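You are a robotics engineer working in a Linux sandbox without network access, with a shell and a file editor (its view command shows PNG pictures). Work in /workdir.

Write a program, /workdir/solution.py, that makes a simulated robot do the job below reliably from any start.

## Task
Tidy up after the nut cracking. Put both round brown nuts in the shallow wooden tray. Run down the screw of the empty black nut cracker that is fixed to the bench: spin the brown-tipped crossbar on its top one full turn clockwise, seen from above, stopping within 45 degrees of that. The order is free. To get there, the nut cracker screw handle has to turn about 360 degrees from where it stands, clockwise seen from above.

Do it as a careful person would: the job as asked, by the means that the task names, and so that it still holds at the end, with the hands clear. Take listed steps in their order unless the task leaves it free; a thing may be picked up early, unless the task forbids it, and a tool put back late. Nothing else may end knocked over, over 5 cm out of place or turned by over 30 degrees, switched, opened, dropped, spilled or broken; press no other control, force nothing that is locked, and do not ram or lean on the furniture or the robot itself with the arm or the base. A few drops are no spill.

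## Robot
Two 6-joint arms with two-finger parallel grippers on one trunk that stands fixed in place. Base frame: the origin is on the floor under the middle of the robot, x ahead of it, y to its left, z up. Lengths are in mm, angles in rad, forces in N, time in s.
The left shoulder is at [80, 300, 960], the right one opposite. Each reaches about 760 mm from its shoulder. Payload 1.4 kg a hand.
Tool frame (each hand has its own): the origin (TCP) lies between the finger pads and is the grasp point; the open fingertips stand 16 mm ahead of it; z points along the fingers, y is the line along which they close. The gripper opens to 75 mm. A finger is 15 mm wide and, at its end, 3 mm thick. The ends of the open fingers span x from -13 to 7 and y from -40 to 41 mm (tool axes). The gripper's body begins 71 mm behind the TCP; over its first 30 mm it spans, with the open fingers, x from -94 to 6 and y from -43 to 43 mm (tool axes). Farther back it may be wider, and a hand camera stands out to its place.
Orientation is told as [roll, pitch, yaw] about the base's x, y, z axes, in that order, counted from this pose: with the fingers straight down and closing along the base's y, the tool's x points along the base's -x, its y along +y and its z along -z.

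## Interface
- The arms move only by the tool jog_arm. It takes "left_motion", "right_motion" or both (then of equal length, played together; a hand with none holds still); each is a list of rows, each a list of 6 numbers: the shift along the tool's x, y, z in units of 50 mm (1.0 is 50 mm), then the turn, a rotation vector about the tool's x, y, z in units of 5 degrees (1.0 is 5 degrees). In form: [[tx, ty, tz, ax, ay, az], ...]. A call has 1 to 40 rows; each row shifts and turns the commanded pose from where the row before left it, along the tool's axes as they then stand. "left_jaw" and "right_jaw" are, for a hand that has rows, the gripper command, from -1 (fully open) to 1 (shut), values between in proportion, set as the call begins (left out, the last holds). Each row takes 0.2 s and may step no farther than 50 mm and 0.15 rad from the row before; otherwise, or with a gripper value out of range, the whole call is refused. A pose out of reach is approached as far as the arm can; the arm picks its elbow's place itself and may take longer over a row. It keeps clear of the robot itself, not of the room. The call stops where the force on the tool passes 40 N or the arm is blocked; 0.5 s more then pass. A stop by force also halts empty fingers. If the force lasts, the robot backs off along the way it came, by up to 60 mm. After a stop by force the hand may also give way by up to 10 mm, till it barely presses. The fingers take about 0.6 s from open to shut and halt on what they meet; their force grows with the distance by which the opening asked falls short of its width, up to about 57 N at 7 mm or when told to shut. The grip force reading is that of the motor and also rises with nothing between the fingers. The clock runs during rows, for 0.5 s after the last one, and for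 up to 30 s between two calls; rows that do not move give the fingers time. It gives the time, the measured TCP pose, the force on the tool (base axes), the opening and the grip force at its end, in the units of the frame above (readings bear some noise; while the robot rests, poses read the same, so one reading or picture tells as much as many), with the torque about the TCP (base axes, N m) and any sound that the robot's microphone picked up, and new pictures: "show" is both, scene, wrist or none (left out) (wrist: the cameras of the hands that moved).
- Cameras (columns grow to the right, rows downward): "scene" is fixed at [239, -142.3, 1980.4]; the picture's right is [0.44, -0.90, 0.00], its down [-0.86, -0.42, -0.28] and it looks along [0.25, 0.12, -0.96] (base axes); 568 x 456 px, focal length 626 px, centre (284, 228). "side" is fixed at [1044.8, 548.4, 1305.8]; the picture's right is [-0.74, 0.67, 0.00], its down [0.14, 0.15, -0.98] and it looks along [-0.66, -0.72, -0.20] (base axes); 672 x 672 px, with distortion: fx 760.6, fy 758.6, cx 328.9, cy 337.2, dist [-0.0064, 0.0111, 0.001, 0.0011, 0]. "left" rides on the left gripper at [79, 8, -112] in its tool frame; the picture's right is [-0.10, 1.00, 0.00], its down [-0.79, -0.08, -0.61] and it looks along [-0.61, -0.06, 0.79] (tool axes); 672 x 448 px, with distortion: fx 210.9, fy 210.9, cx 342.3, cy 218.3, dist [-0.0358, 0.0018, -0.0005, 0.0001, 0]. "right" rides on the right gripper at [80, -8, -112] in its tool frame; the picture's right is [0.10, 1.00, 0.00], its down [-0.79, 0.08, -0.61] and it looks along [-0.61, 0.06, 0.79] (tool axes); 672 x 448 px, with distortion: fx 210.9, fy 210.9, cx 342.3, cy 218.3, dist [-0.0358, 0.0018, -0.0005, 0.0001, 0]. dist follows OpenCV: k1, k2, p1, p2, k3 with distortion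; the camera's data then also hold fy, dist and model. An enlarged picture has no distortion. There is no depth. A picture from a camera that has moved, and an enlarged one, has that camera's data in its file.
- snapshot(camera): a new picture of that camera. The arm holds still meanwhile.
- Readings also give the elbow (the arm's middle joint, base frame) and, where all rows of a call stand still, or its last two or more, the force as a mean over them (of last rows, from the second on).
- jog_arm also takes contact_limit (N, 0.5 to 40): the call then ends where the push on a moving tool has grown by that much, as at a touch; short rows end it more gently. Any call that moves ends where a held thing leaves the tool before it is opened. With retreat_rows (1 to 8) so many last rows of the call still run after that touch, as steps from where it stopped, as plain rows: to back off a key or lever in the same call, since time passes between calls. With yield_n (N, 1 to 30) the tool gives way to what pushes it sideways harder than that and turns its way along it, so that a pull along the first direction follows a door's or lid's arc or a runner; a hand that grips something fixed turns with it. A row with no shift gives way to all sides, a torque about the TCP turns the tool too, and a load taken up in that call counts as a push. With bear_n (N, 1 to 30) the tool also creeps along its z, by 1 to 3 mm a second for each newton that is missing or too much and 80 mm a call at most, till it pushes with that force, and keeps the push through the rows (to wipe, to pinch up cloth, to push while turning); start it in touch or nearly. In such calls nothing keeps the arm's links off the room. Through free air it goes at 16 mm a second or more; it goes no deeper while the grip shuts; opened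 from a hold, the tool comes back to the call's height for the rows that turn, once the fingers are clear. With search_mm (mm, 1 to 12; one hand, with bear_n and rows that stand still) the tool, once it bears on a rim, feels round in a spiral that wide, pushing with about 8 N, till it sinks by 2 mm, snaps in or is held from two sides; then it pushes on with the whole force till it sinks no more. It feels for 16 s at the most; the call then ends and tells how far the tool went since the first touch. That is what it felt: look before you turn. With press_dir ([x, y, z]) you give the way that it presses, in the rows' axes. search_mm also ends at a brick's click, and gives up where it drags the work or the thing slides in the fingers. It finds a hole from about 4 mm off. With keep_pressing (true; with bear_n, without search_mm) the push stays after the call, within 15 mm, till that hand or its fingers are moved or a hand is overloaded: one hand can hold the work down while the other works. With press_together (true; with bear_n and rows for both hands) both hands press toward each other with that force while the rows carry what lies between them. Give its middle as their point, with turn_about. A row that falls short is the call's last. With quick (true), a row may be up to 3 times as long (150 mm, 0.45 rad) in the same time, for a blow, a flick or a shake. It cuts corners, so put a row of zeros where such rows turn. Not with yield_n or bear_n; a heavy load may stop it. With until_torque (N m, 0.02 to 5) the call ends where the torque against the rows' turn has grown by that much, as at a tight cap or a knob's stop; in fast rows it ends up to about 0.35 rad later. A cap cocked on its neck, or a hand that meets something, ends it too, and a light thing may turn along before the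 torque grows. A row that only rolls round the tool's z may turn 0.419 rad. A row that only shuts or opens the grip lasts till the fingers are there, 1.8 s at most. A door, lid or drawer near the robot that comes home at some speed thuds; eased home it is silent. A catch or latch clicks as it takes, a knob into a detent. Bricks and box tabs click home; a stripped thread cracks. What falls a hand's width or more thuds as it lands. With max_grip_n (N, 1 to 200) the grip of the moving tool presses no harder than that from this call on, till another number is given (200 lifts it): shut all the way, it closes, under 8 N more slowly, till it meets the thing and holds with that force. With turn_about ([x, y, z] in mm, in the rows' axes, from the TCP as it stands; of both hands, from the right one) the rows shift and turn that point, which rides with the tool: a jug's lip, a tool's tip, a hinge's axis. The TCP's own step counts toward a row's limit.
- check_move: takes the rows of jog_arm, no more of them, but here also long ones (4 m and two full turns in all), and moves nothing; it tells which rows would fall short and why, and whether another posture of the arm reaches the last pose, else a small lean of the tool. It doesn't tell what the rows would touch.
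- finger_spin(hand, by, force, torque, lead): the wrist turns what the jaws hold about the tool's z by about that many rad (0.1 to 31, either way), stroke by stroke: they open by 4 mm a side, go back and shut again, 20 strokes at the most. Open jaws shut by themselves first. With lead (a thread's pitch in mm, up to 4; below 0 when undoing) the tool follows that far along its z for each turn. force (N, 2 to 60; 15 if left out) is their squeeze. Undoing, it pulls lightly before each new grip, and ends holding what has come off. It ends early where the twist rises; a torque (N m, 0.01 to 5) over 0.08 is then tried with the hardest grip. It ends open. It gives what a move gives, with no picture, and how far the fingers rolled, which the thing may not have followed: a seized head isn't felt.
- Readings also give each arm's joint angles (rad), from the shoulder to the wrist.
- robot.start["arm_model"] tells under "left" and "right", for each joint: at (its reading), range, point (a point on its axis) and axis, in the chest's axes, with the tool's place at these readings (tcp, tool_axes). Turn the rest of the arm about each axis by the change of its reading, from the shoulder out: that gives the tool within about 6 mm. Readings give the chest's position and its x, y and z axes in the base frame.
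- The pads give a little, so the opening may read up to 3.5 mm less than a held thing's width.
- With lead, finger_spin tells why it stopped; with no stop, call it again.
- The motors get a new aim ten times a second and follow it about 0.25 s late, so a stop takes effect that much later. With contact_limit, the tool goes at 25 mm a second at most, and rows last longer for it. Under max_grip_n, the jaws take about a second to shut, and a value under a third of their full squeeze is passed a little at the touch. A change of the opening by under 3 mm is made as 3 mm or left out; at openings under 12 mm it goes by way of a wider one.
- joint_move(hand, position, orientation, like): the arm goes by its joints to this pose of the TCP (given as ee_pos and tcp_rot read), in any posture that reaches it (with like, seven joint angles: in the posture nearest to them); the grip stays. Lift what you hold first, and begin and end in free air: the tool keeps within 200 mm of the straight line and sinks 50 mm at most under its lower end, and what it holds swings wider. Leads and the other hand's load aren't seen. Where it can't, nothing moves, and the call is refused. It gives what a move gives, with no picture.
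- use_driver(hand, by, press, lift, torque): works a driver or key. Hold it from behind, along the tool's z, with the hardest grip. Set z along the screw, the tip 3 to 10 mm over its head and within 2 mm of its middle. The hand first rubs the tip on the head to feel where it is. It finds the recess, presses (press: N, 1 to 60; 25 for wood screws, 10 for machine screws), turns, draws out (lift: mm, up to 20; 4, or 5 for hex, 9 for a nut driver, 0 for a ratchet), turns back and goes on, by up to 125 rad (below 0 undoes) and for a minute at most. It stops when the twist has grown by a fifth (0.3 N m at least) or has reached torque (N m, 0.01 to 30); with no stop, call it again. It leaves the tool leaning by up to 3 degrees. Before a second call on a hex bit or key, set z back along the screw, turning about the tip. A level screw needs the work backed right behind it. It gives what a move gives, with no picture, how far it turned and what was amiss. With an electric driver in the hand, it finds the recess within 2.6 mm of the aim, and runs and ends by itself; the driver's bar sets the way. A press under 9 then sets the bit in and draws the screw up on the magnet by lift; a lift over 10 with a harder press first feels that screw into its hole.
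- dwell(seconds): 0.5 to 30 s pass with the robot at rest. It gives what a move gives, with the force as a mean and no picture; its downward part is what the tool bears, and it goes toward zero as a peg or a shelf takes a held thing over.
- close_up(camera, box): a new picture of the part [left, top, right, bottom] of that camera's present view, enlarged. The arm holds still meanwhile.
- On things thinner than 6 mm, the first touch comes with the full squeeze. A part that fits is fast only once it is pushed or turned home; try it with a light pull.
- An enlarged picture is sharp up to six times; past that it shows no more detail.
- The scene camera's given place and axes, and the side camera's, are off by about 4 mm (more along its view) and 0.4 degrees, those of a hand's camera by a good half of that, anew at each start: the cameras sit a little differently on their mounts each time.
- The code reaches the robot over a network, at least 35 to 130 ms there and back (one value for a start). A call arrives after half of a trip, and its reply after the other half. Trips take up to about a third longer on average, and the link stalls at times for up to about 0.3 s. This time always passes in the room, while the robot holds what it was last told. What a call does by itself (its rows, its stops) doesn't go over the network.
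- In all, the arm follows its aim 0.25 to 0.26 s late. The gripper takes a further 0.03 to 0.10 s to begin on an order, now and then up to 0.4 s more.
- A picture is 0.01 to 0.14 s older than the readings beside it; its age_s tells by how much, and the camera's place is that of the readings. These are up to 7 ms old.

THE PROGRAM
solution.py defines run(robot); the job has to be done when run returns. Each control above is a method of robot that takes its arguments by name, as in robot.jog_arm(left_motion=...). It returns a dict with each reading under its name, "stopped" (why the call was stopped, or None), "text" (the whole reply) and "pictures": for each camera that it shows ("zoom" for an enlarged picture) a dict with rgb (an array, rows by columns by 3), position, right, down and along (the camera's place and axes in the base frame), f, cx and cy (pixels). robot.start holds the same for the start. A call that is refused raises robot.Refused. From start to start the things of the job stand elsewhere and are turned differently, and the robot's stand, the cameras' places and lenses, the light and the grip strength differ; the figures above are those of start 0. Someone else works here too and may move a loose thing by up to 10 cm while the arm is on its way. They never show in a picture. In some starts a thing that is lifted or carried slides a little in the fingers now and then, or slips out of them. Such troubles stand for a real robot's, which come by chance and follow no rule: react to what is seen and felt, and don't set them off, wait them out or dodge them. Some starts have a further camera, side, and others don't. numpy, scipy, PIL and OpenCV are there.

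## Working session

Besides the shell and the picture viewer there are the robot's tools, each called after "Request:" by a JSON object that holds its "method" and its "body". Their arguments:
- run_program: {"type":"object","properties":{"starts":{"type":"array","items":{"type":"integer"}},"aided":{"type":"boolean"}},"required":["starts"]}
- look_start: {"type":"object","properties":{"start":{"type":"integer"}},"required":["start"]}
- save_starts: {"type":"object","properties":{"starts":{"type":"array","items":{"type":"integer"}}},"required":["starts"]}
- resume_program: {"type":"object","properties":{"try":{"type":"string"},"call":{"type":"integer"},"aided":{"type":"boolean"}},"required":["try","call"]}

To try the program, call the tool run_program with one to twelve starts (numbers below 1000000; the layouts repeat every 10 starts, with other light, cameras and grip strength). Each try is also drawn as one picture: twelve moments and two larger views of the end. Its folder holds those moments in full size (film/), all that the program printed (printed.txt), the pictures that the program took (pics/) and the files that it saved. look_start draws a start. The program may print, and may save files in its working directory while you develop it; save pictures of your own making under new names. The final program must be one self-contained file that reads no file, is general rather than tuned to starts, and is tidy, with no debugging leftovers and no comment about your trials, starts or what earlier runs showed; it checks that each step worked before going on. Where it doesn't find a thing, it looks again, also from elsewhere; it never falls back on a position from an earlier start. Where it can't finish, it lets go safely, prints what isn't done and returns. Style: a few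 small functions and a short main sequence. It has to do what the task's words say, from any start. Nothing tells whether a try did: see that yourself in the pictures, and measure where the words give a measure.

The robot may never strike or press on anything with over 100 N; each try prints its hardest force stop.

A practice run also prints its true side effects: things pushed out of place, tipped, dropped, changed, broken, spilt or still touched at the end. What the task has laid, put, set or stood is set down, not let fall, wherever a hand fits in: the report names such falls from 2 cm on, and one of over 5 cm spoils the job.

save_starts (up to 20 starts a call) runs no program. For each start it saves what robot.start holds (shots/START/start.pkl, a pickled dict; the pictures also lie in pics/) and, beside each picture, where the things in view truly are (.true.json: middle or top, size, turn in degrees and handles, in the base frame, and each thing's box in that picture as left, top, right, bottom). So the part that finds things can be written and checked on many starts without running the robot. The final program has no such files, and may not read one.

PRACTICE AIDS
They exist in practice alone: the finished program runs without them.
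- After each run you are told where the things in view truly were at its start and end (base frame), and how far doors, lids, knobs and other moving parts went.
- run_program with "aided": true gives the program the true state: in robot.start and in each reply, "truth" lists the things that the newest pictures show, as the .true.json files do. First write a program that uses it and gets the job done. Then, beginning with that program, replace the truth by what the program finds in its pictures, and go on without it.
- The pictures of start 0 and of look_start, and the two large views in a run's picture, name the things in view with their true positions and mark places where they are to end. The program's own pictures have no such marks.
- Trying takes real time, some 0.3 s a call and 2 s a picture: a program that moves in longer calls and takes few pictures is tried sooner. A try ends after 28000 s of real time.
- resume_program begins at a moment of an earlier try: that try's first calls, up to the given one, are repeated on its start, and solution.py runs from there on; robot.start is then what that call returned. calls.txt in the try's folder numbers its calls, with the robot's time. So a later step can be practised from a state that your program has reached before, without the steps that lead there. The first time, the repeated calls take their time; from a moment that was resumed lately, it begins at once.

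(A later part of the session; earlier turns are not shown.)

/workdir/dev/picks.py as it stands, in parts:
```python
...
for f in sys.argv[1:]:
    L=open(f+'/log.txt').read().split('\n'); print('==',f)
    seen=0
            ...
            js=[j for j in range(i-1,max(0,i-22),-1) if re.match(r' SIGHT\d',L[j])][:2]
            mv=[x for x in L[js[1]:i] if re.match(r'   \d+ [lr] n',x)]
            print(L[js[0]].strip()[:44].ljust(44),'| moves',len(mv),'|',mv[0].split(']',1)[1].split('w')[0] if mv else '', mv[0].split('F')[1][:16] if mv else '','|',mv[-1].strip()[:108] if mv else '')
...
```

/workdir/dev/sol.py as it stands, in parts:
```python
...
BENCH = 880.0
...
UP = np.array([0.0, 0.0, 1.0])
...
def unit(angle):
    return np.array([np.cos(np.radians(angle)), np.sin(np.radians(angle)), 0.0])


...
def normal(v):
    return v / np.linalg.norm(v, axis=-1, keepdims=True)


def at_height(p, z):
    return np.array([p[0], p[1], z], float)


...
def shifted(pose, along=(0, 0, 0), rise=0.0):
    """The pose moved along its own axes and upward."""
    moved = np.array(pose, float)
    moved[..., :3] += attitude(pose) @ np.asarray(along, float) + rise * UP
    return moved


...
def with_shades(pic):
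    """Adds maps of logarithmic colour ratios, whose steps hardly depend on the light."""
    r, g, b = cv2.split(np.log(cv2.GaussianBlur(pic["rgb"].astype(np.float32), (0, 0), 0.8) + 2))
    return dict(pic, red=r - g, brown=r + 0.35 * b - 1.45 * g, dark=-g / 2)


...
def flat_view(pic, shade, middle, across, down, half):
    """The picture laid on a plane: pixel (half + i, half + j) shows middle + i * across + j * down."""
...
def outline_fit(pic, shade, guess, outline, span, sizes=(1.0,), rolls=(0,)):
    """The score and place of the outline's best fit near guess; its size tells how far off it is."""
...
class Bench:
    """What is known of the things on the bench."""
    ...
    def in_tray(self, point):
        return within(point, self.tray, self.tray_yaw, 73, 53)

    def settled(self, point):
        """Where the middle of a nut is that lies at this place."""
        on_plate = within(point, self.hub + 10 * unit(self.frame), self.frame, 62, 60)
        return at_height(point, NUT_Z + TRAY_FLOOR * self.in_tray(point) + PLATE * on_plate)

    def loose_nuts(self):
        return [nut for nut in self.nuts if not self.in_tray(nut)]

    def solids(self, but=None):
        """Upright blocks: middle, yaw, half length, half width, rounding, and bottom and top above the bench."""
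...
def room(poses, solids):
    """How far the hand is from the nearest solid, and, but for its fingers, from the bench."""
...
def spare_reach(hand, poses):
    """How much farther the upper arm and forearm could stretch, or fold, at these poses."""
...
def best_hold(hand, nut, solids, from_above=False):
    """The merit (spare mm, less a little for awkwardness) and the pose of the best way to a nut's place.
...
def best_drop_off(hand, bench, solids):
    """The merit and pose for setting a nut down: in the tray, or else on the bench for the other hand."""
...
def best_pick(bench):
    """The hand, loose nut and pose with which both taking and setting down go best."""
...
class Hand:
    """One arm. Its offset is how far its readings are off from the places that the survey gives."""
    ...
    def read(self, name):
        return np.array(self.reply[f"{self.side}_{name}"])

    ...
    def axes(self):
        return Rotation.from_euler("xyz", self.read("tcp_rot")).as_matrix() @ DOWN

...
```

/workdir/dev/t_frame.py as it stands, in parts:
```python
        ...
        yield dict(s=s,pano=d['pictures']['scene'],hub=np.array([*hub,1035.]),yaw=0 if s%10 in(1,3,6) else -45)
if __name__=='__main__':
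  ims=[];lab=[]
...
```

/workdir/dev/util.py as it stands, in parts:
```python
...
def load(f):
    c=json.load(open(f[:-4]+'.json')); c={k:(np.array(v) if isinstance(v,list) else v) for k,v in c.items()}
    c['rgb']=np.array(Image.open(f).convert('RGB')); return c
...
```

View /tmp/m.png

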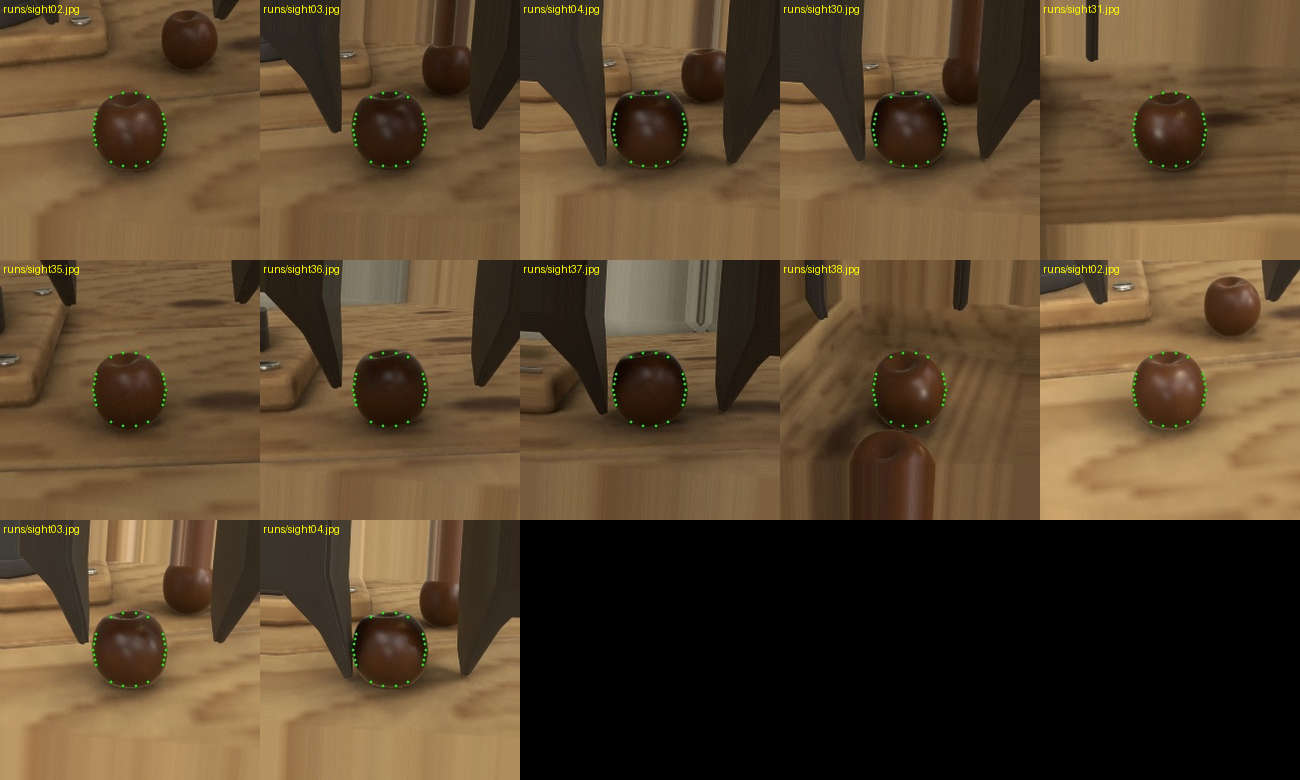

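```bash
cd /workdir; cat dev/data.py | head -30; cat > dev/t_tips.py <<'EOF'
import pickle,sys,numpy as np,cv2
sys.path.insert(0,'/workdir/dev')
from sol import *
class R: pass
ims={'left':[], 'right':[]}
for s in range(80):
    st=pickle.load(open(f'/workdir/shots/{s}/start.pkl','rb')); r=R(); r.start=st
    for side in ims:
        h=Hand(r,side); pic=st['pictures'][side]
        tip=h.read('ee_pos')+h.axes@[0,0,16]
        if s<4: print(side,(h.axes.T@(pic['position']-h.read('ee_pos'))).round(1),(h.axes.T@pic['along']).round(3),round(pic['f'],1),pic['cx'],pic['cy'],h.read('gripper_width'))
        ray=normal(tip-pic['position']); a=normal(h.axes[:,1]-ray*(h.axes[:,1]@ray)); b=np.cross(ray,a)
        im=flat_view(pic,'rgb',tip,a/2,b/2,130)[40:180].copy()
        for y in(-75,75): cv2.drawMarker(im,(130+y,90),(0,255,0),0,8)
        ims[side].append(im)
rows=[np.hstack([ims[side][k] for k in ks]) for ks in([0,1,2,3,4],[10,11,12,13,14],[20,21,22,23,24]) for side in ims]
cv2.imwrite('/tmp/m.png',np.vstack(rows)[...,::-1])
EOF
python3 dev/t_tips.py
```

```text
import glob,pickle,numpy as np
def sets():
    for f in sorted(glob.glob('/workdir/runs/00[67]_start*/data.pkl')):
        d=pickle.load(open(f,'rb')); d['s']=int(f.split('start')[1].split('/')[0]); T=d['truth']
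        d['nuts']=[np.array(t['centre']) for t in T if t['name']=='macadamia nut']
        d['hub']=[np.array(t['centre']) for t in T if 'screw handle' in t['name']][0]
        d['tray']=[t for t in T if t['name']=='nut tray'][0]
        d['yaw']=0 if d['s']%10 in(1,3,6) else -45
        yield d
left [  81.3    7.1 -110.1] [-0.609 -0.061  0.791] 210.9 342.3 218.3 74.9
right [  79.7   -7.7 -112.5] [-0.609  0.057  0.791] 210.9 342.3 218.3 74.9
left [  80.5    6.2 -110.7] [-0.608 -0.061  0.791] 210.9 342.3 218.3 75.0
right [  79.8   -7.8 -112.7] [-0.607  0.058  0.792] 210.9 342.3 218.3 75.0
left [  80.3    9.5 -110.6] [-0.61  -0.062  0.79 ] 210.9 342.3 218.3 75.0
right [  79.3   -7.3 -112.6] [-0.61   0.058  0.791] 210.9 342.3 218.3 75.0
left [  78.5    6.3 -110.2] [-0.61 -0.06  0.79] 210.9 342.3 218.3 75.0
right [  79.6   -8.  -112.6] [-0.61  0.06  0.79] 210.9 342.3 218.3 75.0
```

View /tmp/m.png

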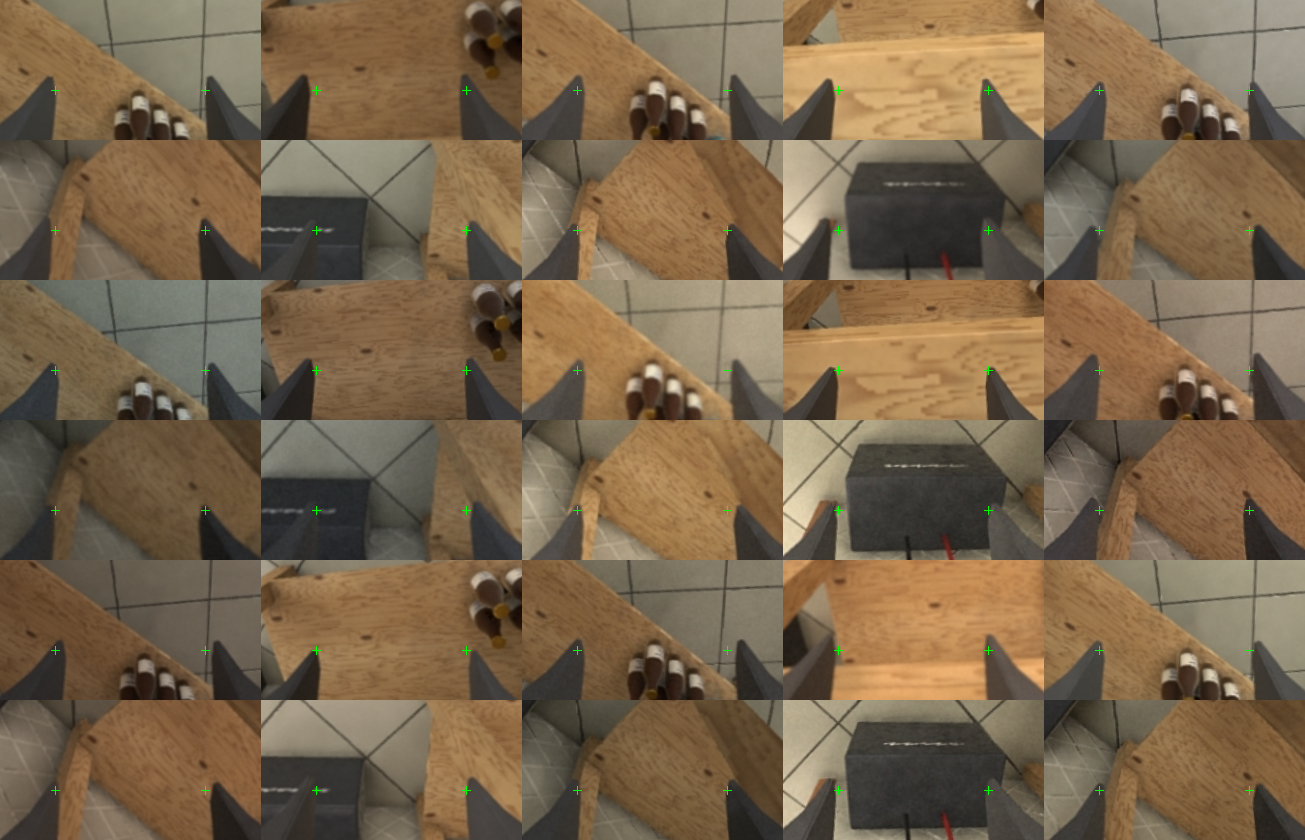

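```bash
cd /workdir; head -c 700 runs/011_start103/pics/018_zoom.json; echo; sed -n 1,22p runs/011_start103/calls.txt | cut -c1-150; cat > dev/zooms.py <<'EOF'
import glob,json,numpy as np,cv2,re
def load(f):
    j=json.load(open(f.replace('.png','.json'))); p={k:(np.array(v) if isinstance(v,list) else v) for k,v in j.items()}
    p['rgb']=cv2.imread(f)[...,::-1].copy(); return p
def pics(run): return [(f,load(f)) for f in sorted(glob.glob(run+'/pics/*_zoom.png'))]
EOF
```

```text
1 1.7 s jog_arm
2 3.5 s jog_arm
3 5.2 s jog_arm
4 6.8 s jog_arm
5 8.2 s jog_arm
6 9.6 s jog_arm
7 9.7 s close_up
8 9.8 s close_up
9 9.9 s close_up
10 10.0 s close_up
11 10.1 s close_up
12 10.1 s close_up
13 10.2 s close_up
14 10.3 s close_up
15 10.4 s close_up
16 26.4 s jog_arm
17 28.6 s jog_arm
18 28.7 s close_up
19 30.3 s jog_arm
20 31.7 s jog_arm
21 31.8 s close_up
22 33.6 s jog_armhead: cannot open 'runs/011_start103/pics/018_zoom.json' for reading: No such file or directory
```

```bash
cd /workdir; ls runs/011_start103/pics | grep json | tr '\n' ' ' | cut -c1-600; echo; cat runs/011_start103/pics/019_zoom.json | tr -d ' \n' | cut -c1-600; echo; cat runs/011_start103/pics/000_left.json | tr -d ' \n' | cut -c1-600; echo; for r in runs/011*; do ls $r/pics | wc -l; done; ls -la --time-style=full-iso runs/011*/film.png runs/011*/pano01*
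```

```text
000_left.json 000_right.json 000_scene.json 000_side.json 008_zoom.json 009_zoom.json 010_zoom.json 011_zoom.json 012_zoom.json 013_zoom.json 014_zoom.json 015_zoom.json 017_zoom.json 021_zoom.json 025_zoom.json 030_zoom.json 035_zoom.json 036_zoom.json 037_zoom.json 038_zoom.json 039_zoom.json 040_zoom.json 041_zoom.json 042_zoom.json 043_zoom.json 048_zoom.json 052_zoom.json 057_zoom.json 066_zoom.json 067_zoom.json 068_zoom.json 069_zoom.json 070_zoom.json 071_zoom.json 072_zoom.json 073_zoom.json 074_zoom.json 079_zoom.json 083_zoom.json 088_zoom.json 094_zoom.json 095_zoom.json 096_zoom.j


{"position":[158.7,469.3,1145.2],"right":[0.092,0.9957,0.0088],"down":[0.7876,-0.0781,0.6113],"along":[0.6094,-0.0493,-0.7914],"f":210.9,"cx":342.3,"cy":218.3,"fy":210.9,"dist":[-0.0358,0.0018,-0.0005,0.0001,0],"model":"radial","age_s":0.03}

130
352
104
342
130
-rw-r--r-- 1 agent agent 1535538 1970-01-01 00:00:00.000000000 +0000 runs/011_start101/film.png
-rw-r--r-- 1 agent agent 3017258 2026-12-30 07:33:38.691848132 +0000 runs/011_start101/pano01_scene.pkl
-rw-r--r-- 1 agent agent 1447446 1970-01-01 00:00:00.000000000 +0000 runs/011_start103/film.png
-rw-r--r-- 1 agent agent 2995789 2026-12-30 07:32:54.944219838 +0000 runs/011_start103/pano01_scene.pkl
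-rw-r--r-- 1 agent agent 1523376 1970-01-01 00:00:00.000000000 +0000 runs/011_start104/film.png
-rw-r--r-- 1 agent agent 3265080 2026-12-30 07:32:52.136178714 +0000 runs/011_start104/pano01_scene.pkl
-rw-r--r-- 1 agent agent 1397922 1970-01-01 00:00:00.000000000 +0000 runs/011_start105/film.png
-rw-r--r-- 1 agent agent 3010704 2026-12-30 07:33:00.232178965 +0000 runs/011_start105/pano01_scene.pkl
-rw-r--r-- 1 agent agent 1557326 1970-01-01 00:00:00.000000000 +0000 runs/011_start106/film.png
-rw-r--r-- 1 agent agent 2797210 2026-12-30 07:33:00.906680443 +0000 runs/011_start106/pano01_scene.pklcat: runs/011_start103/pics/019_zoom.json: No such file or directory
```

```bash
cd /workdir; ls -la --time-style=full-iso runs/011*/log.txt | cut -c30-; cat runs/011_start103/pics/021_zoom.json | tr -d ' \n'; echo; cat > dev/t_tips2.py <<'EOF'
import sys; sys.path.insert(0,'/workdir/dev')
from sol import *; from zooms import *
def tool(p,side):
    s=1 if side=='left' else -1
    al=normal(np.array([-0.61,-0.06*s,0.79])); ri=np.array([-0.1*s,1,0]); ri=normal(ri-al*(ri@al)); M=np.array([ri,np.cross(al,ri),al])
    A=np.array([p['right'],p['down'],p['along']]).T@M
    return p['position']-A@[79.5,8*s,-112],A
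def hand_sights(run):
    L=open(run+'/log.txt').read().split('\n'); out=[]
    for i,l in enumerate(L):
        if re.match(r' SIGHT\d',l):
            m=[x for x in L[:i] if re.match(r'   \d+ [lr] n',x)][-1]
            out.append(('left' if m.split()[1]=='l' else 'right',float(re.search(r' w([\d.]+)',m)[1]),float(l.split('dist')[1])))
    fs=[f for f in sorted(glob.glob(run+'/pics/*_zoom.png')) if json.load(open(f.replace('png','json')))['position'][2]<1200]
    return [(f,*o) for f,o in zip(fs,out)]
if __name__=='__main__':
  ims=[]
  for run in sorted(glob.glob('/workdir/runs/01[01]_*')):
    done=set()
    for f,side,w,d in hand_sights(run):
        if side in done or w<30 or not 160<d<178: continue
        done.add(side); p=load(f); o,A=tool(p,side); tip=o+A@[7,0,16]
        ray=normal(tip-p['position']); a=normal(np.cross(ray,UP)); b=np.cross(ray,a)
        im=flat_view(p,'rgb',tip,a/5,b/5,160)[50:200].copy()
        for y in(-w/2,w/2): cv2.drawMarker(im,(int(160+5*y),110),(0,255,0),0,8)
        cv2.putText(im,f'{run[-8:]} {side} {w}',(60,145),0,0.45,(255,255,0)); ims.append(im)
  while len(ims)%4: ims.append(ims[0]*0)
  cv2.imwrite('/tmp/m.png',np.vstack([np.hstack(ims[i:i+4]) for i in range(0,len(ims),4)])[...,::-1])
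EOF
python3 dev/t_tips2.py
```

```text
8 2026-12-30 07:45:35.952202331 +0000 runs/011_start101/log.txt
4 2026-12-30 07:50:07.152210716 +0000 runs/011_start103/log.txt
0 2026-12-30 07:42:08.876195928 +0000 runs/011_start104/log.txt
4 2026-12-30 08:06:11.064240519 +0000 runs/011_start105/log.txt
7 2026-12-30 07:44:49.256200887 +0000 runs/011_start106/log.txt
{"position":[206.5,303.3,996.3],"right":[0.1171,0.9912,0.0624],"down":[0.2525,-0.0905,0.9634],"along":[0.9605,-0.0971,-0.2609],"f":897.3,"cx":350.1,"cy":478.9,"age_s":0.02}
```

View /tmp/m.png

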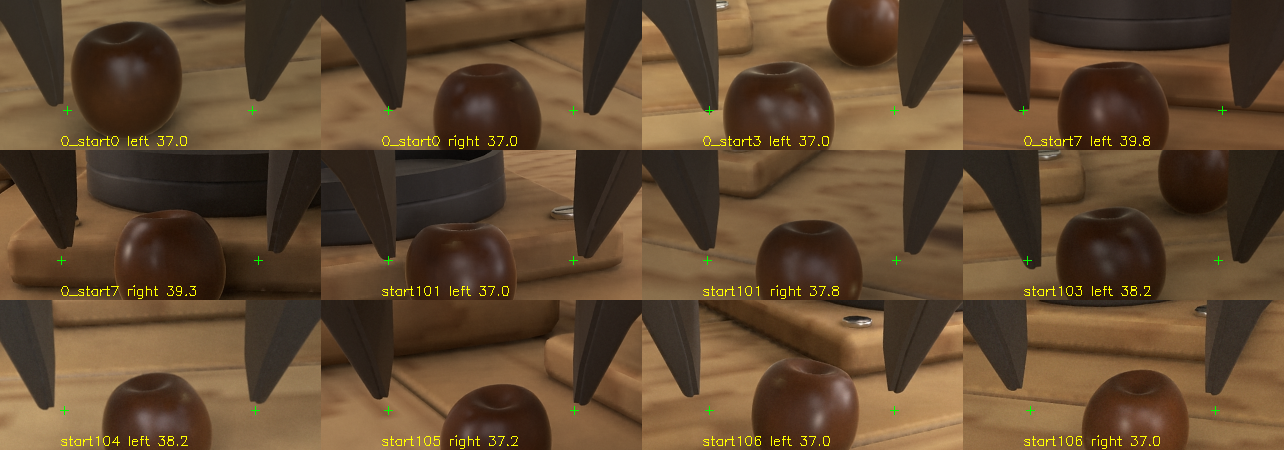

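```bash
cd /workdir; cat > dev/t_tips3.py <<'EOF'
import sys; sys.path.insert(0,'/workdir/dev')
from t_tips2 import *
def fingertips(opening):
    one=[((-0.5,y),(-1,0)) for y in range(-16,-3,2)]+[((3-0.5*y,y),(0.9,0.45)) for y in range(-14,-1,2)]+3*[((1.6,0),(0,1))]
    return np.array([((s*(x+opening/2),y),(s*nx,ny)) for s in(-1,1) for (x,y),(nx,ny) in one])
acc={'left':[],'right':[]}
for run in sorted(glob.glob('/workdir/runs/01[01]_*')):
    n=0
    for f,side,w,d in hand_sights(run):
        if w<30 or not 130<d<178: continue
        n+=1
        if n>8: break
        p=with_shades(load(f)); o,A=tool(p,side); tip=o+A@[7,0,16]
        sc,fd=outline_fit(p,'dark',tip,fingertips(w),7,np.arange(0.9,1.11,0.01),(-2,0,2))
        ray=normal(fd-p['position']); a=normal(np.cross(ray,UP)); b=np.cross(ray,a); e=fd-tip
        print(run[-8:],side,w,int(d),'%.2f'%sc,np.round([e@a,e@b,e@ray],1))
        if d>160: acc[side].append(np.hstack([flat_view(p,'dark',fd+s*a*w/2,a/10,b/10,200)[:260,60:340] for s in(-1,1)]))
ims=[]
for side in acc:
    m=np.median(acc[side],0); m=cv2.cvtColor((255-255*(m-m.min())/np.ptp(m)).astype(np.uint8),cv2.COLOR_GRAY2BGR)
    for (x,y),_ in fingertips(28): cv2.circle(m,(int(280+10*x),int(200+10*y)),2,(0,255,0),-1)
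    ims.append(m)
cv2.imwrite('/tmp/m.png',np.hstack(ims))
EOF
python3 dev/t_tips3.py
```

```text
0_start0 left 37.0 166 0.93 [-1.  -1.  -2.9]
0_start0 left 37.0 145 0.93 [-1.  -1.5 -4.3]
0_start0 right 37.0 169 0.88 [2.5 1.  0. ]
0_start0 right 37.0 150 0.94 [2.5 0.5 0. ]
0_start3 left 37.0 167 0.84 [ 1.5 -0.  -2.9]
0_start3 left 37.0 145 0.79 [ 3.5 -1.9 16.5]
0_start7 left 39.8 169 0.75 [ 1.   1.  -5.7]
0_start7 left 39.8 139 0.77 [ 1.5  1.  -4.3]
0_start7 right 39.3 166 0.65 [ 3.  -0.9 -6.9]
0_start7 right 39.3 151 0.67 [ 3.  -1.  -4.2]
0_start7 left 38.2 168 0.81 [ 1.5  0.5 -5.6]
0_start7 left 38.2 141 0.74 [ 1.5  0.5 -5.6]
start101 left 37.0 166 0.62 [ -0.4  -2.  -13.4]
start101 left 37.0 153 0.82 [1.  0.5 1.5]
start101 left 38.6 168 0.75 [ 1.5 -0.5  3. ]
start101 right 37.8 170 0.90 [ 1.5 -1.  -1.4]
start101 right 37.8 146 0.90 [ 1.5 -1.5 -2.9]
start101 left 38.6 168 0.69 [1.5 0.9 1.5]
start101 left 38.6 148 0.79 [ 1.  -0.5 -1.5]
start101 left 38.1 170 0.72 [ 1.5 -0.5  0. ]
start103 left 38.2 169 0.82 [ 2.   0.6 -7. ]
start103 left 38.0 155 0.91 [ 2.5  1.  -5.6]
start103 left 38.2 168 0.79 [ 2.5  0.6 -8.3]
start103 left 38.0 150 0.93 [ 2.5  1.5 -2.8]
start103 left 38.2 168 0.79 [ 3.   1.  -6.9]
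start103 left 38.0 151 0.89 [ 2.   1.1 -5.6]
start103 left 38.2 167 0.80 [ 3.   1.  -5.6]
start103 left 38.2 151 0.92 [ 2.   1.1 -4.3]
start104 left 38.2 165 0.90 [-1.5  0.  -4.3]
start104 left 38.2 150 0.92 [-2.  -0.5 -5.6]
start104 left 37.7 163 0.60 [-1.5 -0.9  0. ]
start104 left 37.7 169 0.88 [-2.4 -1.6 -9.6]
start104 left 37.7 152 0.72 [-2.4 -1.6 -9.6]
start104 left 38.0 162 0.68 [-1.  -1.  -4.3]
start105 right 37.2 164 0.81 [ 0.  -1.5 -2.9]
start105 right 37.2 151 0.93 [ 0.  -1.5 -1.4]
start105 right 37.8 169 0.86 [-0.  -1.5 -4.3]
start105 right 37.8 143 0.95 [-0.  -1.5 -1.4]
start105 right 37.8 164 0.86 [ 0.  -1.5 -4.3]
start105 right 37.8 147 0.95 [-0.  -1.5 -2.9]
start105 right 37.6 164 0.82 [-0.  -1.5 -4.3]
start105 right 37.6 145 0.92 [ 0.5 -2.  -4.3]
start106 left 37.0 167 0.91 [-2.  -2.5 -5.6]
start106 left 37.0 152 0.94 [-2.  -3.  -5.6]
start106 left 37.5 158 0.52 [-1.9 -3.6 -2.8]
start106 right 37.0 167 0.82 [-1.1 -4.  -4.2]
start106 right 37.0 148 0.80 [-0.6 -4.5 -2.8]
start106 left 37.5 175 0.73 [-2.9 -3.1 -8.2]
start106 left 37.5 137 0.92 [-2.  -3.  -6.9]
start106 left 38.2 167 0.69 [-2.1 -2.9  1.6]
```

View /tmp/m.png

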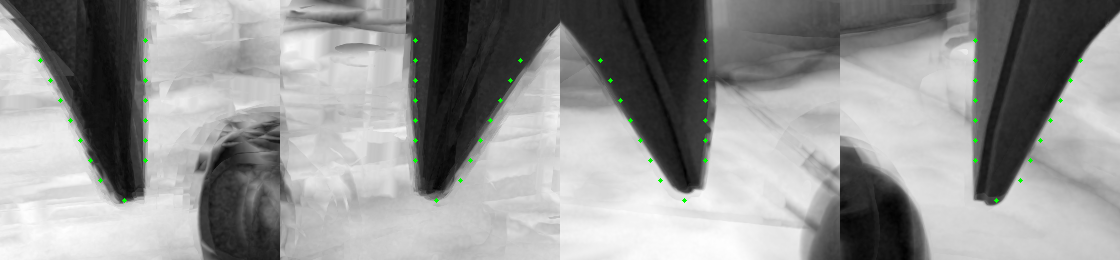

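```bash
cd /workdir; sed -n 14,62p runs/011_start105/log.txt | cut -c1-125; cat > dev/t_moved.py <<'EOF'
import sys,pickle; sys.path.insert(0,'/workdir/dev')
from sol import *; from zooms import *
def pano(f):
    p=pickle.load(open(f,'rb')); p['rgb']=cv2.imdecode(p['rgb'],1); return with_shades(p)
if __name__=='__main__':
  run='/workdir/runs/011_start105'; P=pano(run+'/pano01_scene.pkl')
  fs=[f for f in sorted(glob.glob(run+'/pics/*_zoom.png')) if json.load(open(f.replace('png','json')))['position'][2]>1200]
  Z=with_shades(load(fs[9])); print(fs[9],Z['f'],P['f'],Z['rgb'].shape)
  tray=np.array([685.2,-45.4,905.]); row=[]; row2=[]
  for p in(P,Z):
    row.append(flat_view(p,'rgb',tray,unit(130)/3,unit(220)/3,300))
  cv2.imwrite('/tmp/m.png',np.hstack(row)[...,::-1])
EOF
python3 dev/t_moved.py
```

```text
 FIT bar_match 1.17 [ 639. -216. 1034.] 0.0
 FIT tray_match 1.0 [685.2 -45.4 905. ] 130.0
SURVEY (array([ 639., -216., 1034.]), 0.0, 314.0, array([685.2, -45.4, 905. ]), 130.0, [array([ 561.4, -145.9,  891.5]), arra
   31 r n4 [ 287.9 -302.3 1019.8   -0.2   30.2]  w37.2 g0 F [ 1. -0. -0.]   
  go [ 399.5 -231.8  985.1    8.5   35.6] [ 511.1 -161.4  950.5   17.1   41. ] (20, 6)
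   33 r n5 [ 365.9 -251.3  994.2    6.    33.4] [-1.7  0.7 -0.8  0.  -0.7] w37.2 g0 F [-3. -1. -3.]   
   35 r n5 [ 447.8 -204.8  972.2   11.7   38.1] [ 0.4 -3.2  1.9 -0.5  0.2] w37.2 g0 F [-4. -3. -1.]   
   36 r n4 [ 511.7 -162.5  953.4   17.    41.4] [ 0.6 -1.1  2.9 -0.1  0.4] w37.2 g0 F [-8. -2. -2.]   
 SIGHT2 0.81 [ 3.1  8.  11.2] dist 209
SIGHT (True, array([ 3.1,  8. , 11.2]))
  go  [ 539.4 -152.7  916.5   17.1   41. ] (5, 3)
   38 r n5 [ 524.3 -158.2  926.8   17.7   41.2] [-1.4  2.4 -1.1  0.7  0. ] w37.2 g0 F [-6. -3. -1.]   
   39 r n4 [ 541.8 -151.3  917.1   17.1   41.1] [ 2.4  1.4  0.6 -0.   0.1] w37.2 g0 F [-4. -2. -1.]   
 SIGHT3 0.82 [-2.1 -2.3 -2.7] dist 164
SIGHT (True, array([1. , 5.7, 8.5]))
  go  [ 555.  -147.9  897.6   17.1   41. ] (5, 3)
   41 r n5 [ 552.7 -147.1  897.7   17.    40.8] [-2.4  0.8  0.1 -0.1 -0.2] w37.2 g0 F [-4. -2.  0.]   
 SIGHT4 0.86 [ 2.7  0.4 -1.8] dist 151
SIGHT (True, array([3.7, 6.1, 6.7]))
  go  [ 555.  -147.9  897.6   17.1   41. ] (5, 3)
   42 r n2 [ 555.7 -147.5  897.9   16.9   41. ] [ 0.7  0.4  0.3 -0.2 -0. ] w37.2 g0 F [-5. -1. -0.]   
   44 r n4 [ 557.9 -146.7  899.8   16.9   41.5]  w24.8 g30 F [-1.  0.  1.]   
  go  [ 521.8 -158.1  937.6   17.1   41. ] (6, 8)
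   45 r n5 [ 540.2 -151.6  912.5   17.    40.8] [ 2.4  1.4 -8.3  0.  -0.4] w24.8 g30 F [ 6.  2. -1.]   
   47 r n4 [ 522.5 -157.8  937.4   16.9   40.8] [ 0.7  0.3 -0.2 -0.2 -0.2] w24.8 g30 F [5. 1. 0.]   
  go [ 530.5 -147.5  937.    18.8   45.4] [678.5 -67.3 936.5  20.6  50. ] (7, 5)
   51 r n6 [ 550.3 -138.7  943.3   19.    46.7] [-3.9 -4.   6.4 -0.1  0.6] w24.8 g30 F [ 0. -0.  1.]   
   52 r n6 [ 590.1 -115.4  936.6   19.8   47.2] [ 0.4  0.  -0.2  0.3 -0. ] w24.8 g29 F [-6. -2. -1.]   
   54 r n5 [619.1 -98.6 936.6  20.2  48.1] [-0.2  0.8 -0.1  0.3 -0.1] w24.8 g30 F [-12.  -4.  -2.]   
   55 r n5 [649.3 -84.4 937.7  20.1  49.4] [ 0.4 -1.1  1.1 -0.2  0.4] w24.8 g30 F [-12.  -6.  -3.]   
   57 r n5 [674.  -69.6 931.1  20.4  49.3] [-4.5 -2.3 -5.4 -0.2 -0.7] w24.8 g30 F [-4. -1. -0.]   ['right hand out of reach, 
   58 r n2 [674.3 -69.3 933.2  20.4  49.6] [-3.1 -1.4 -1.9 -0.2 -0.2] w24.8 g30 F [-5. -2.  0.]   ['right hand out of reach, 
   58 r n2 [673.  -69.7 931.5  20.4  49.1] [-4.5 -1.9 -4.2 -0.2 -0.8] w24.8 g30 F [1. 0. 0.]   ['right hand out of reach, app
   59 r n2 [672.5 -70.4 915.   20.4  47.6] [ -4.6  -2.5 -20.2  -0.2  -2.2] w24.8 g30 F [ 1.  0. -2.]   ['right hand out of re
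 corr -0.01 n 8119
TRAY_MOVED True
  go [ 473.8 -144.1  926.3   18.7   44.3] [ 555.  -147.9  937.6   17.1   41. ] (7, 5)
   61 r n6 [637.6 -82.  927.5  20.5  49. ] [ 3.6  2.7 10.3  0.4  2. ] w24.8 g30 F [8. 2. 1.]   
   63 r n6 [593.4 -99.8 919.3  19.5  45.7] [-2.2 -0.8 -0.1 -0.3 -0.6] w24.8 g30 F [7. 2. 0.]   
   65 r n6 [ 557.8 -112.2  920.8   19.5   45.7] [ 0.7  1.  -0.8  0.   0. ] w24.8 g30 F [10.  3.  1.]   
   66 r n5 [ 525.8 -124.6  924.2   19.4   45.3] [0.8 0.5 0.8 0.3 0.1] w24.8 g30 F [7. 2. 1.]   
   68 r n5 [ 493.1 -137.7  926.6   18.9   44.7] [ 0.1 -0.7  1.4  0.   0.1] w24.8 g30 F [ 5.  1. -1.]   
   69 r n5 [ 485.3 -143.4  934.2   18.4   45.1] [-2.   1.4  6.  -0.   1.3] w24.8 g30 F [-4. -2. -0.]   
   71 r n5 [ 519.9 -147.3  932.4   17.6   42.4] [-1.2 -1.  -0.5 -0.2  0. ] w24.8 g30 F [-6. -1. -2.]   
   72 r n5 [ 557.2 -146.8  938.4   17.1   40.8] [ 2.2  1.1  0.8  0.  -0.2] w24.8 g30 F [-7. -2. -2.]   
  go  [ 555.  -147.9  895.6   17.1   41. ] (4, 5)
   74 r n6 [ 555.8 -146.5  919.3   17.2   41.1] [-0.2  0.9  4.2  0.1  0.2] w24.6 g30 F [ 0. -1.  1.]   
   76 r n5 [ 556.  -147.2  899.3   17.    41.5] [ 1.   0.7  3.7 -0.   0.5] w24.8 g29 F [2. 1. 3.]   
   77 r n4 [ 555.  -147.2  897.    17.1   41.3]  w37.8 g0 F [-1.  1.  3.]   
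/workdir/runs/011_start105/pics/047_zoom.png 2100.4 1879.1999999999998 (456, 568, 3)
```

View /tmp/m.png

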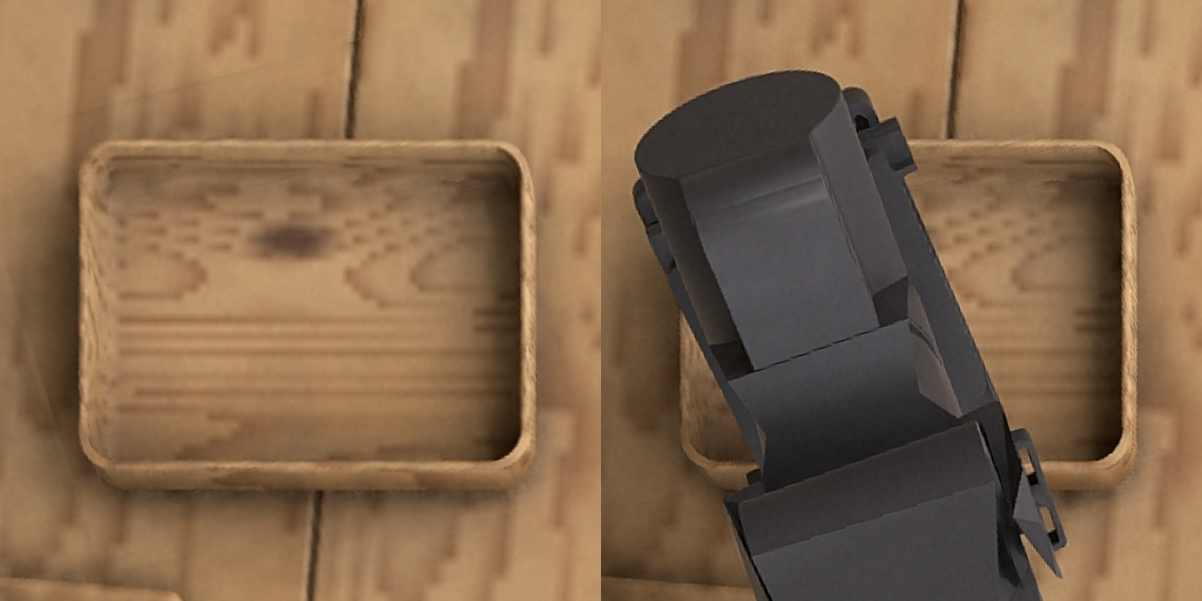

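```bash
cd /workdir; grep -h "out of reach" runs/01[01]_*/log.txt | cut -c1-330 | head -3; grep -c "out of reach" runs/01[01]_*/log.txt; cat dev/t_plan.py | head -60; cat > /tmp/t.py <<'EOF'
import sys; sys.path.insert(0,'/workdir/dev')
from t_moved import *
run='/workdir/runs/011_start105'; P=pano(run+'/pano01_scene.pkl'); Z=with_shades(load(run+'/pics/047_zoom.png')); hub=np.array([639,-216,1034.])
for p in(P,Z): print([round(float(np.median(flat_view(p,s,at_height(hub,BENCH),unit(0),unit(90),140))),2) for s in('red','dark')])
class H: pass
for run in sorted(glob.glob('/workdir/runs/01[01]_*')):
    off={'l':np.zeros(3),'r':np.zeros(3)}; last='l'; best=[]
    for l in open(run+'/log.txt'):
        m=re.match(r'   \d+ ([lr]) n\d+ \[([^\]]*)\]',l)
        if m:
            last=m[1]; h=H(); h.base=np.array([60,300 if last=='l' else -300,960.]); h.offset=off[last]
            sp=spare_reach(h,np.array(m[2].split(),float))
            if sp<14: best.append(f"{sp:.0f}{'!' if 'out of reach' in l else ''}")
        m=re.match(r'SIGHT \(True, array\(\[([^\]]*)\]',l)
        if m: off[last]=np.array(m[1].split(','),float)
    print(run[-12:],' '.join(best[:60]))
EOF
python3 /tmp/t.py
```

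```text
   117 r n4 [631.4   1.5 901.5  17.7  48.8]  w37.7 g0 F [1. 1. 0.]   ['right hand out of reach, approached as far as the arm can']
   66 l n2 [693.5 139.8 917.1 -14.1  47.7] [ -3.7   1.9 -16.9   0.1  -2.1] w24.5 g26 F [-13.   3.  -3.]   ['left hand out of reach, approached as far as the arm can']
   388 r n6 [ 714.8  -87.8 1032.7   59.2   78.4] [-3.5 -9.2  1.8 -0.3  0.4] w0.2 g0 F [-7. -2.  0.]   ['right hand out of reach, approached as far as the arm can']
runs/010_start0/log.txt:0
runs/010_start3/log.txt:0
runs/010_start7/log.txt:1
runs/011_start101/log.txt:5
runs/011_start103/log.txt:0
runs/011_start104/log.txt:0
runs/011_start105/log.txt:6
runs/011_start106/log.txt:0
from sol import *
import pickle,time,sys
np.set_printoptions(suppress=True,precision=0,linewidth=200)
class R: pass
def mk(s):
    r=R(); r.start=pickle.load(open(f'/workdir/shots/{s}/start.pkl','rb'))
    b=Bench(r,[Hand(r,x) for x in('left','right')]); return b
if __name__=='__main__':
  print(len(BALLS))
  from data import sets
  for d in sets():
    b=mk(d['s']); p=with_shades(d['pano']); t=time.time()
    b.find_cracker(p); b.find_tray('scene',p); b.nuts=[b.settled(n) for n in find_nuts(p,b.hub)]
    print(d['s'],'hub',b.hub-d['hub'],b.bar,b.frame,'tray',b.tray-d['tray']['centre'],[min((n-m for m in d['nuts']),key=np.linalg.norm) for n in b.nuts],f'{time.time()-t:.0f}s')
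    for k in range(5):
        if not b.loose_nuts(): break
        t=time.time(); h,n,pose=best_pick(b); m=best_hold(h,n,b.solids(but=n))[0]
        b.nuts=[o for o in b.nuts if o is not n]
        m2,p2=best_drop_off(h,b,b.solids()); spot=shifted(p2,HOLD)[:3]
        print('    ',h.side,pose,f'{m:.1f} room {room(pose,b.solids()):.0f} reach {spare_reach(h,pose):.0f} ->',p2,f'{m2:.1f} room {room(p2,b.solids()):.0f} reach {spare_reach(h,p2):.0f}',b.in_tray(spot),f'{time.time()-t:.1f}s')
        b.nuts.append(spot)
[0.26, -2.38]
[0.06, -2.05]
s/010_start0 13
s/010_start3 
s/010_start7 9 13 12 12 10 10 9 13 5 12
011_start101 12 5 3 3 5 -1 -0 0 0 -0 9 13 9 2 2! 1 1 6 10 11 12 11 7 4 11 7 5 4 10 1! 0! 1! 1!
011_start103 
011_start104 5 10 12 11
011_start105 -0! 0! -0! -0! -0 2 -0 -0 -0 -0 1 -1 -1 0 0! 1 0 0! -0 0 -0 -1 -1 -0 1 3 2 2 4 2
011_start106 9 12
```

```bash
cd /workdir; cat > dev/layouts.py <<'EOF'
import sys,json,glob,pickle; sys.path.insert(0,'/workdir/dev')
import numpy as np
np.set_printoptions(suppress=True,precision=0,linewidth=200)
L={0:((518,-223),(478,-125),(558,-19),(636,-141)),1:((631,-9),(585,-105),(683,137),(700,0)),2:((448,-114),(421,-203),(588,35),(601,-177)),3:((369,291),(437,255),(475,503),(500,350)),4:((469,-20),(475,-186),(651,0),(566,-141)),5:((563,-144),(502,-74),(684,-42),(636,-212)),6:((606,2),(572,-150),(597,256),(700,-100)),7:((624,-13),(650,-117),(683,129),(707,-71)),8:((473,-174),(487,-36),(631,54),(601,-106)),9:((499,-102),(461,-137),(554,14),(566,-141))}
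def tray_yaw(k):
    for f in glob.glob(f'/workdir/shots/{k}/pics/*true.json'):
        j=json.load(open(f)); j=j if isinstance(j,list) else j.get('things',j)
        for t in j:
            if t['name']=='nut tray': return [v for key,v in t.items() if 'yaw' in key or 'turn' in key][0]
class R: pass
def bench(S,k,off=(0,0,0)):
    r=R(); r.start=pickle.load(open(f'/workdir/shots/{k}/start.pkl','rb'))
    b=S.Bench(r,[S.Hand(r,x) for x in('left','right')]); n1,n2,t,h=L[k]
    for hand in b.hands: hand.offset=np.array(off,float)
    b.hub=np.array([*h,S.BAR_Z]); b.frame=0. if k in(1,3,6) else -45.; b.bar=b.frame+45; b.tray=np.array([*t,S.RIM_Z]); b.tray_yaw=float(tray_yaw(k))
    b.nuts=[b.settled(np.array([*n,0.])) for n in(n1,n2)]
    b.pic=dict(position=np.array([500,0,3000.]),right=np.array([0,-1,0.]),down=np.array([-1,0,0.]),along=np.array([0,0,-1.]),f=100,cx=50,cy=50,wood=np.ones((100,100),np.float32))
    return b
def plan(S,k,off=(0,0,0)):
    b=bench(S,k,off); print('layout',k,'off',off,'yaw',b.tray_yaw)
    for _ in range(4):
        if not b.loose_nuts(): break
        h,n,pose=S.best_pick(b); m=S.best_hold(h,n,b.solids(but=n))[0]
        b.nuts=[o for o in b.nuts if o is not n]
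        m2,p2=S.best_drop_off(h,b,b.solids()); spot=b.settled(S.shifted(p2,S.HOLD)[:3])
        rel=np.array([(spot-b.tray)@S.unit(b.tray_yaw+a) for a in(0,90)])
        print('    ',h.side[0],pose,f'{m:.1f} room {S.room(pose,b.solids()):.0f} reach {S.spare_reach(h,pose):.0f} ->',p2,f'{m2:.1f} room {S.room(p2,b.solids()):.0f} reach {S.spare_reach(h,p2):.0f}',rel if b.in_tray(spot) else 'relay')
        b.nuts.append(spot)
if __name__=='__main__':
    import sol
    for k in map(int,sys.argv[1].split(',')):
        for off in((0,0,0),(8,0,8))[:int(sys.argv[2])]: plan(sol,k,off)
EOF
python3 dev/layouts.py 1,3,4,5,7 2; grep -h "SIGHT (True" runs/01[01]*/log.txt | sed 's/.*\[//;s/\].*//' | python3 -c "
import sys,numpy as np
a=np.array([l.split(',') for l in sys.stdin],float); print(a.mean(0),a.std(0),a.min(0),a.max(0))"
```

```text
layout 1 off (0, 0, 0) yaw -2.0
     l [ 579. -101.  897.  -38.   47.] 7.6 room 14 reach 8 -> [691. 138. 901. -14.  50.] 9.5 room 10 reach 23 [15.  0.]
     r [624.  -9. 897.  -3.  47.] 6.2 room 8 reach 8 -> [591.  18. 897.  31.  44.] 8.9 room 22 reach 31 relay
     l [592.  25. 898. -27.  37.] 17.9 room 30 reach 21 -> [646. 139. 902.  -5.  41.] 14.9 room 16 reach 26 [-30.   0.]
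layout 1 off (8, 0, 8) yaw -2.0
     l [ 579. -100.  897.  -38.   50.] 5.4 room 6 reach 12 -> [691. 138. 901. -14.  50.] 9.5 room 10 reach 14 [15.  0.]
     r [624. -10. 897.   7.  47.] 5.1 room 6 reach 11 -> [598.  39. 897.  32.  47.] 7.2 room 14 reach 19 relay
     l [597.  43. 898.  -5.  41.] 16.5 room 17 reach 24 -> [646. 139. 902.  -5.  44.] 13.2 room 15 reach 29 [-30.   0.]
layout 3 off (0, 0, 0) yaw -66.0
     l [363. 291. 898.  -2.  37.] 17.9 room 40 reach 103 -> [463. 514. 903.  28.  37.] 15.7 room 26 reach 151 [-15.  -0.]
     l [431. 251. 898.  33.  41.] 16.7 room 19 reach 177 -> [493. 484. 903. -38.  37.] 11.2 room 14 reach 78 [30. 12.]
layout 3 off (8, 0, 8) yaw -66.0
     l [363. 291. 898.  -2.  37.] 17.9 room 40 reach 115 -> [463. 514. 903.  28.  37.] 15.7 room 26 reach 142 [-15.  -0.]
     l [431. 251. 898.  33.  41.] 16.7 room 19 reach 188 -> [493. 484. 903. -38.  37.] 11.2 room 14 reach 69 [30. 12.]
layout 4 off (0, 0, 0) yaw -15.0
     l [464. -16. 898. -38.  37.] 17.9 room 40 reach 102 -> [644.   3. 901. -27.  50.] 4.9 room 10 reach 19 [0. 0.]
     l [ 468. -184.  897.  -19.   47.] 8.6 room 12 reach 10 -> [604.  25. 902. -17.  41.] 4.8 room 7 reach 24 [-45.  12.]
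layout 4 off (8, 0, 8) yaw -15.0
     l [464. -16. 898. -38.  37.] 17.9 room 40 reach 93 -> [644.   3. 901. -27.  50.] 4.9 room 10 reach 10 [0. 0.]
     l [ 469. -182.  897.  -29.   47.] 8.1 room 10 reach 15 -> [604.  25. 902. -17.  41.] 4.8 room 7 reach 15 [-45.  12.]
layout 5 off (0, 0, 0) yaw -50.0
     r [ 556. -145.  898.    7.   41.] 17.6 room 22 reach 110 -> [659. -23. 901.  35.  50.] 6.8 room 10 reach 13 [-30.  -0.]
     r [496. -77. 898.  27.  37.] 17.9 room 40 reach 123 -> [678. -65. 901.  31.  50.] 6.7 room 8 reach 12 [ 15. -12.]
layout 5 off (8, 0, 8) yaw -50.0
     r [ 556. -145.  898.    7.   41.] 17.6 room 22 reach 101 -> [649. -31. 901.  35.  50.] 0.6 room 9 reach 15 [-30. -12.]
     r [496. -77. 898.  27.  37.] 17.9 room 40 reach 113 -> [669. -73. 901.  31.  50.] 0.6 room 2 reach 13 [ 15. -24.]
layout 7 off (0, 0, 0) yaw -108.0
     l [618.  -9. 897. -29.  47.] 13.6 room 14 reach 26 -> [671. 117. 901. -17.  47.] 14.2 room 19 reach 24 [15.  0.]
     r [ 645. -122.  898.   47.   41.] 2.7 room 4 reach 8 -> [630.   4. 897.  28.  47.] 2.0 room 14 reach 17 relay
     l [630.  10. 897. -27.  47.] 13.6 room 14 reach 24 -> [674. 163. 902. -13.  44.] 8.0 room 9 reach 20 [-30. -12.]
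layout 7 off (8, 0, 8) yaw -108.0
     l [618.  -9. 897. -29.  47.] 13.6 room 14 reach 17 -> [655. 106. 901. -18.  47.] 10.3 room 12 reach 26 [ 30. -12.]
     r [ 645. -122.  897.   47.   44.] 2.5 room 4 reach 9 -> [597. -47. 897. -15.  47.] 3.4 room 14 reach 22 relay
     l [598. -45. 897. -33.  47.] 13.6 room 14 reach 15 -> [674. 163. 901. -13.  47.] 9.4 room 11 reach 23 [-30. -12.]
[-4.28851351 -1.27635135  3.45743243] [7.4478958  6.98003293 7.50567435] [-18.3 -19.6 -12.4] [12.   9.7 17.5]
```

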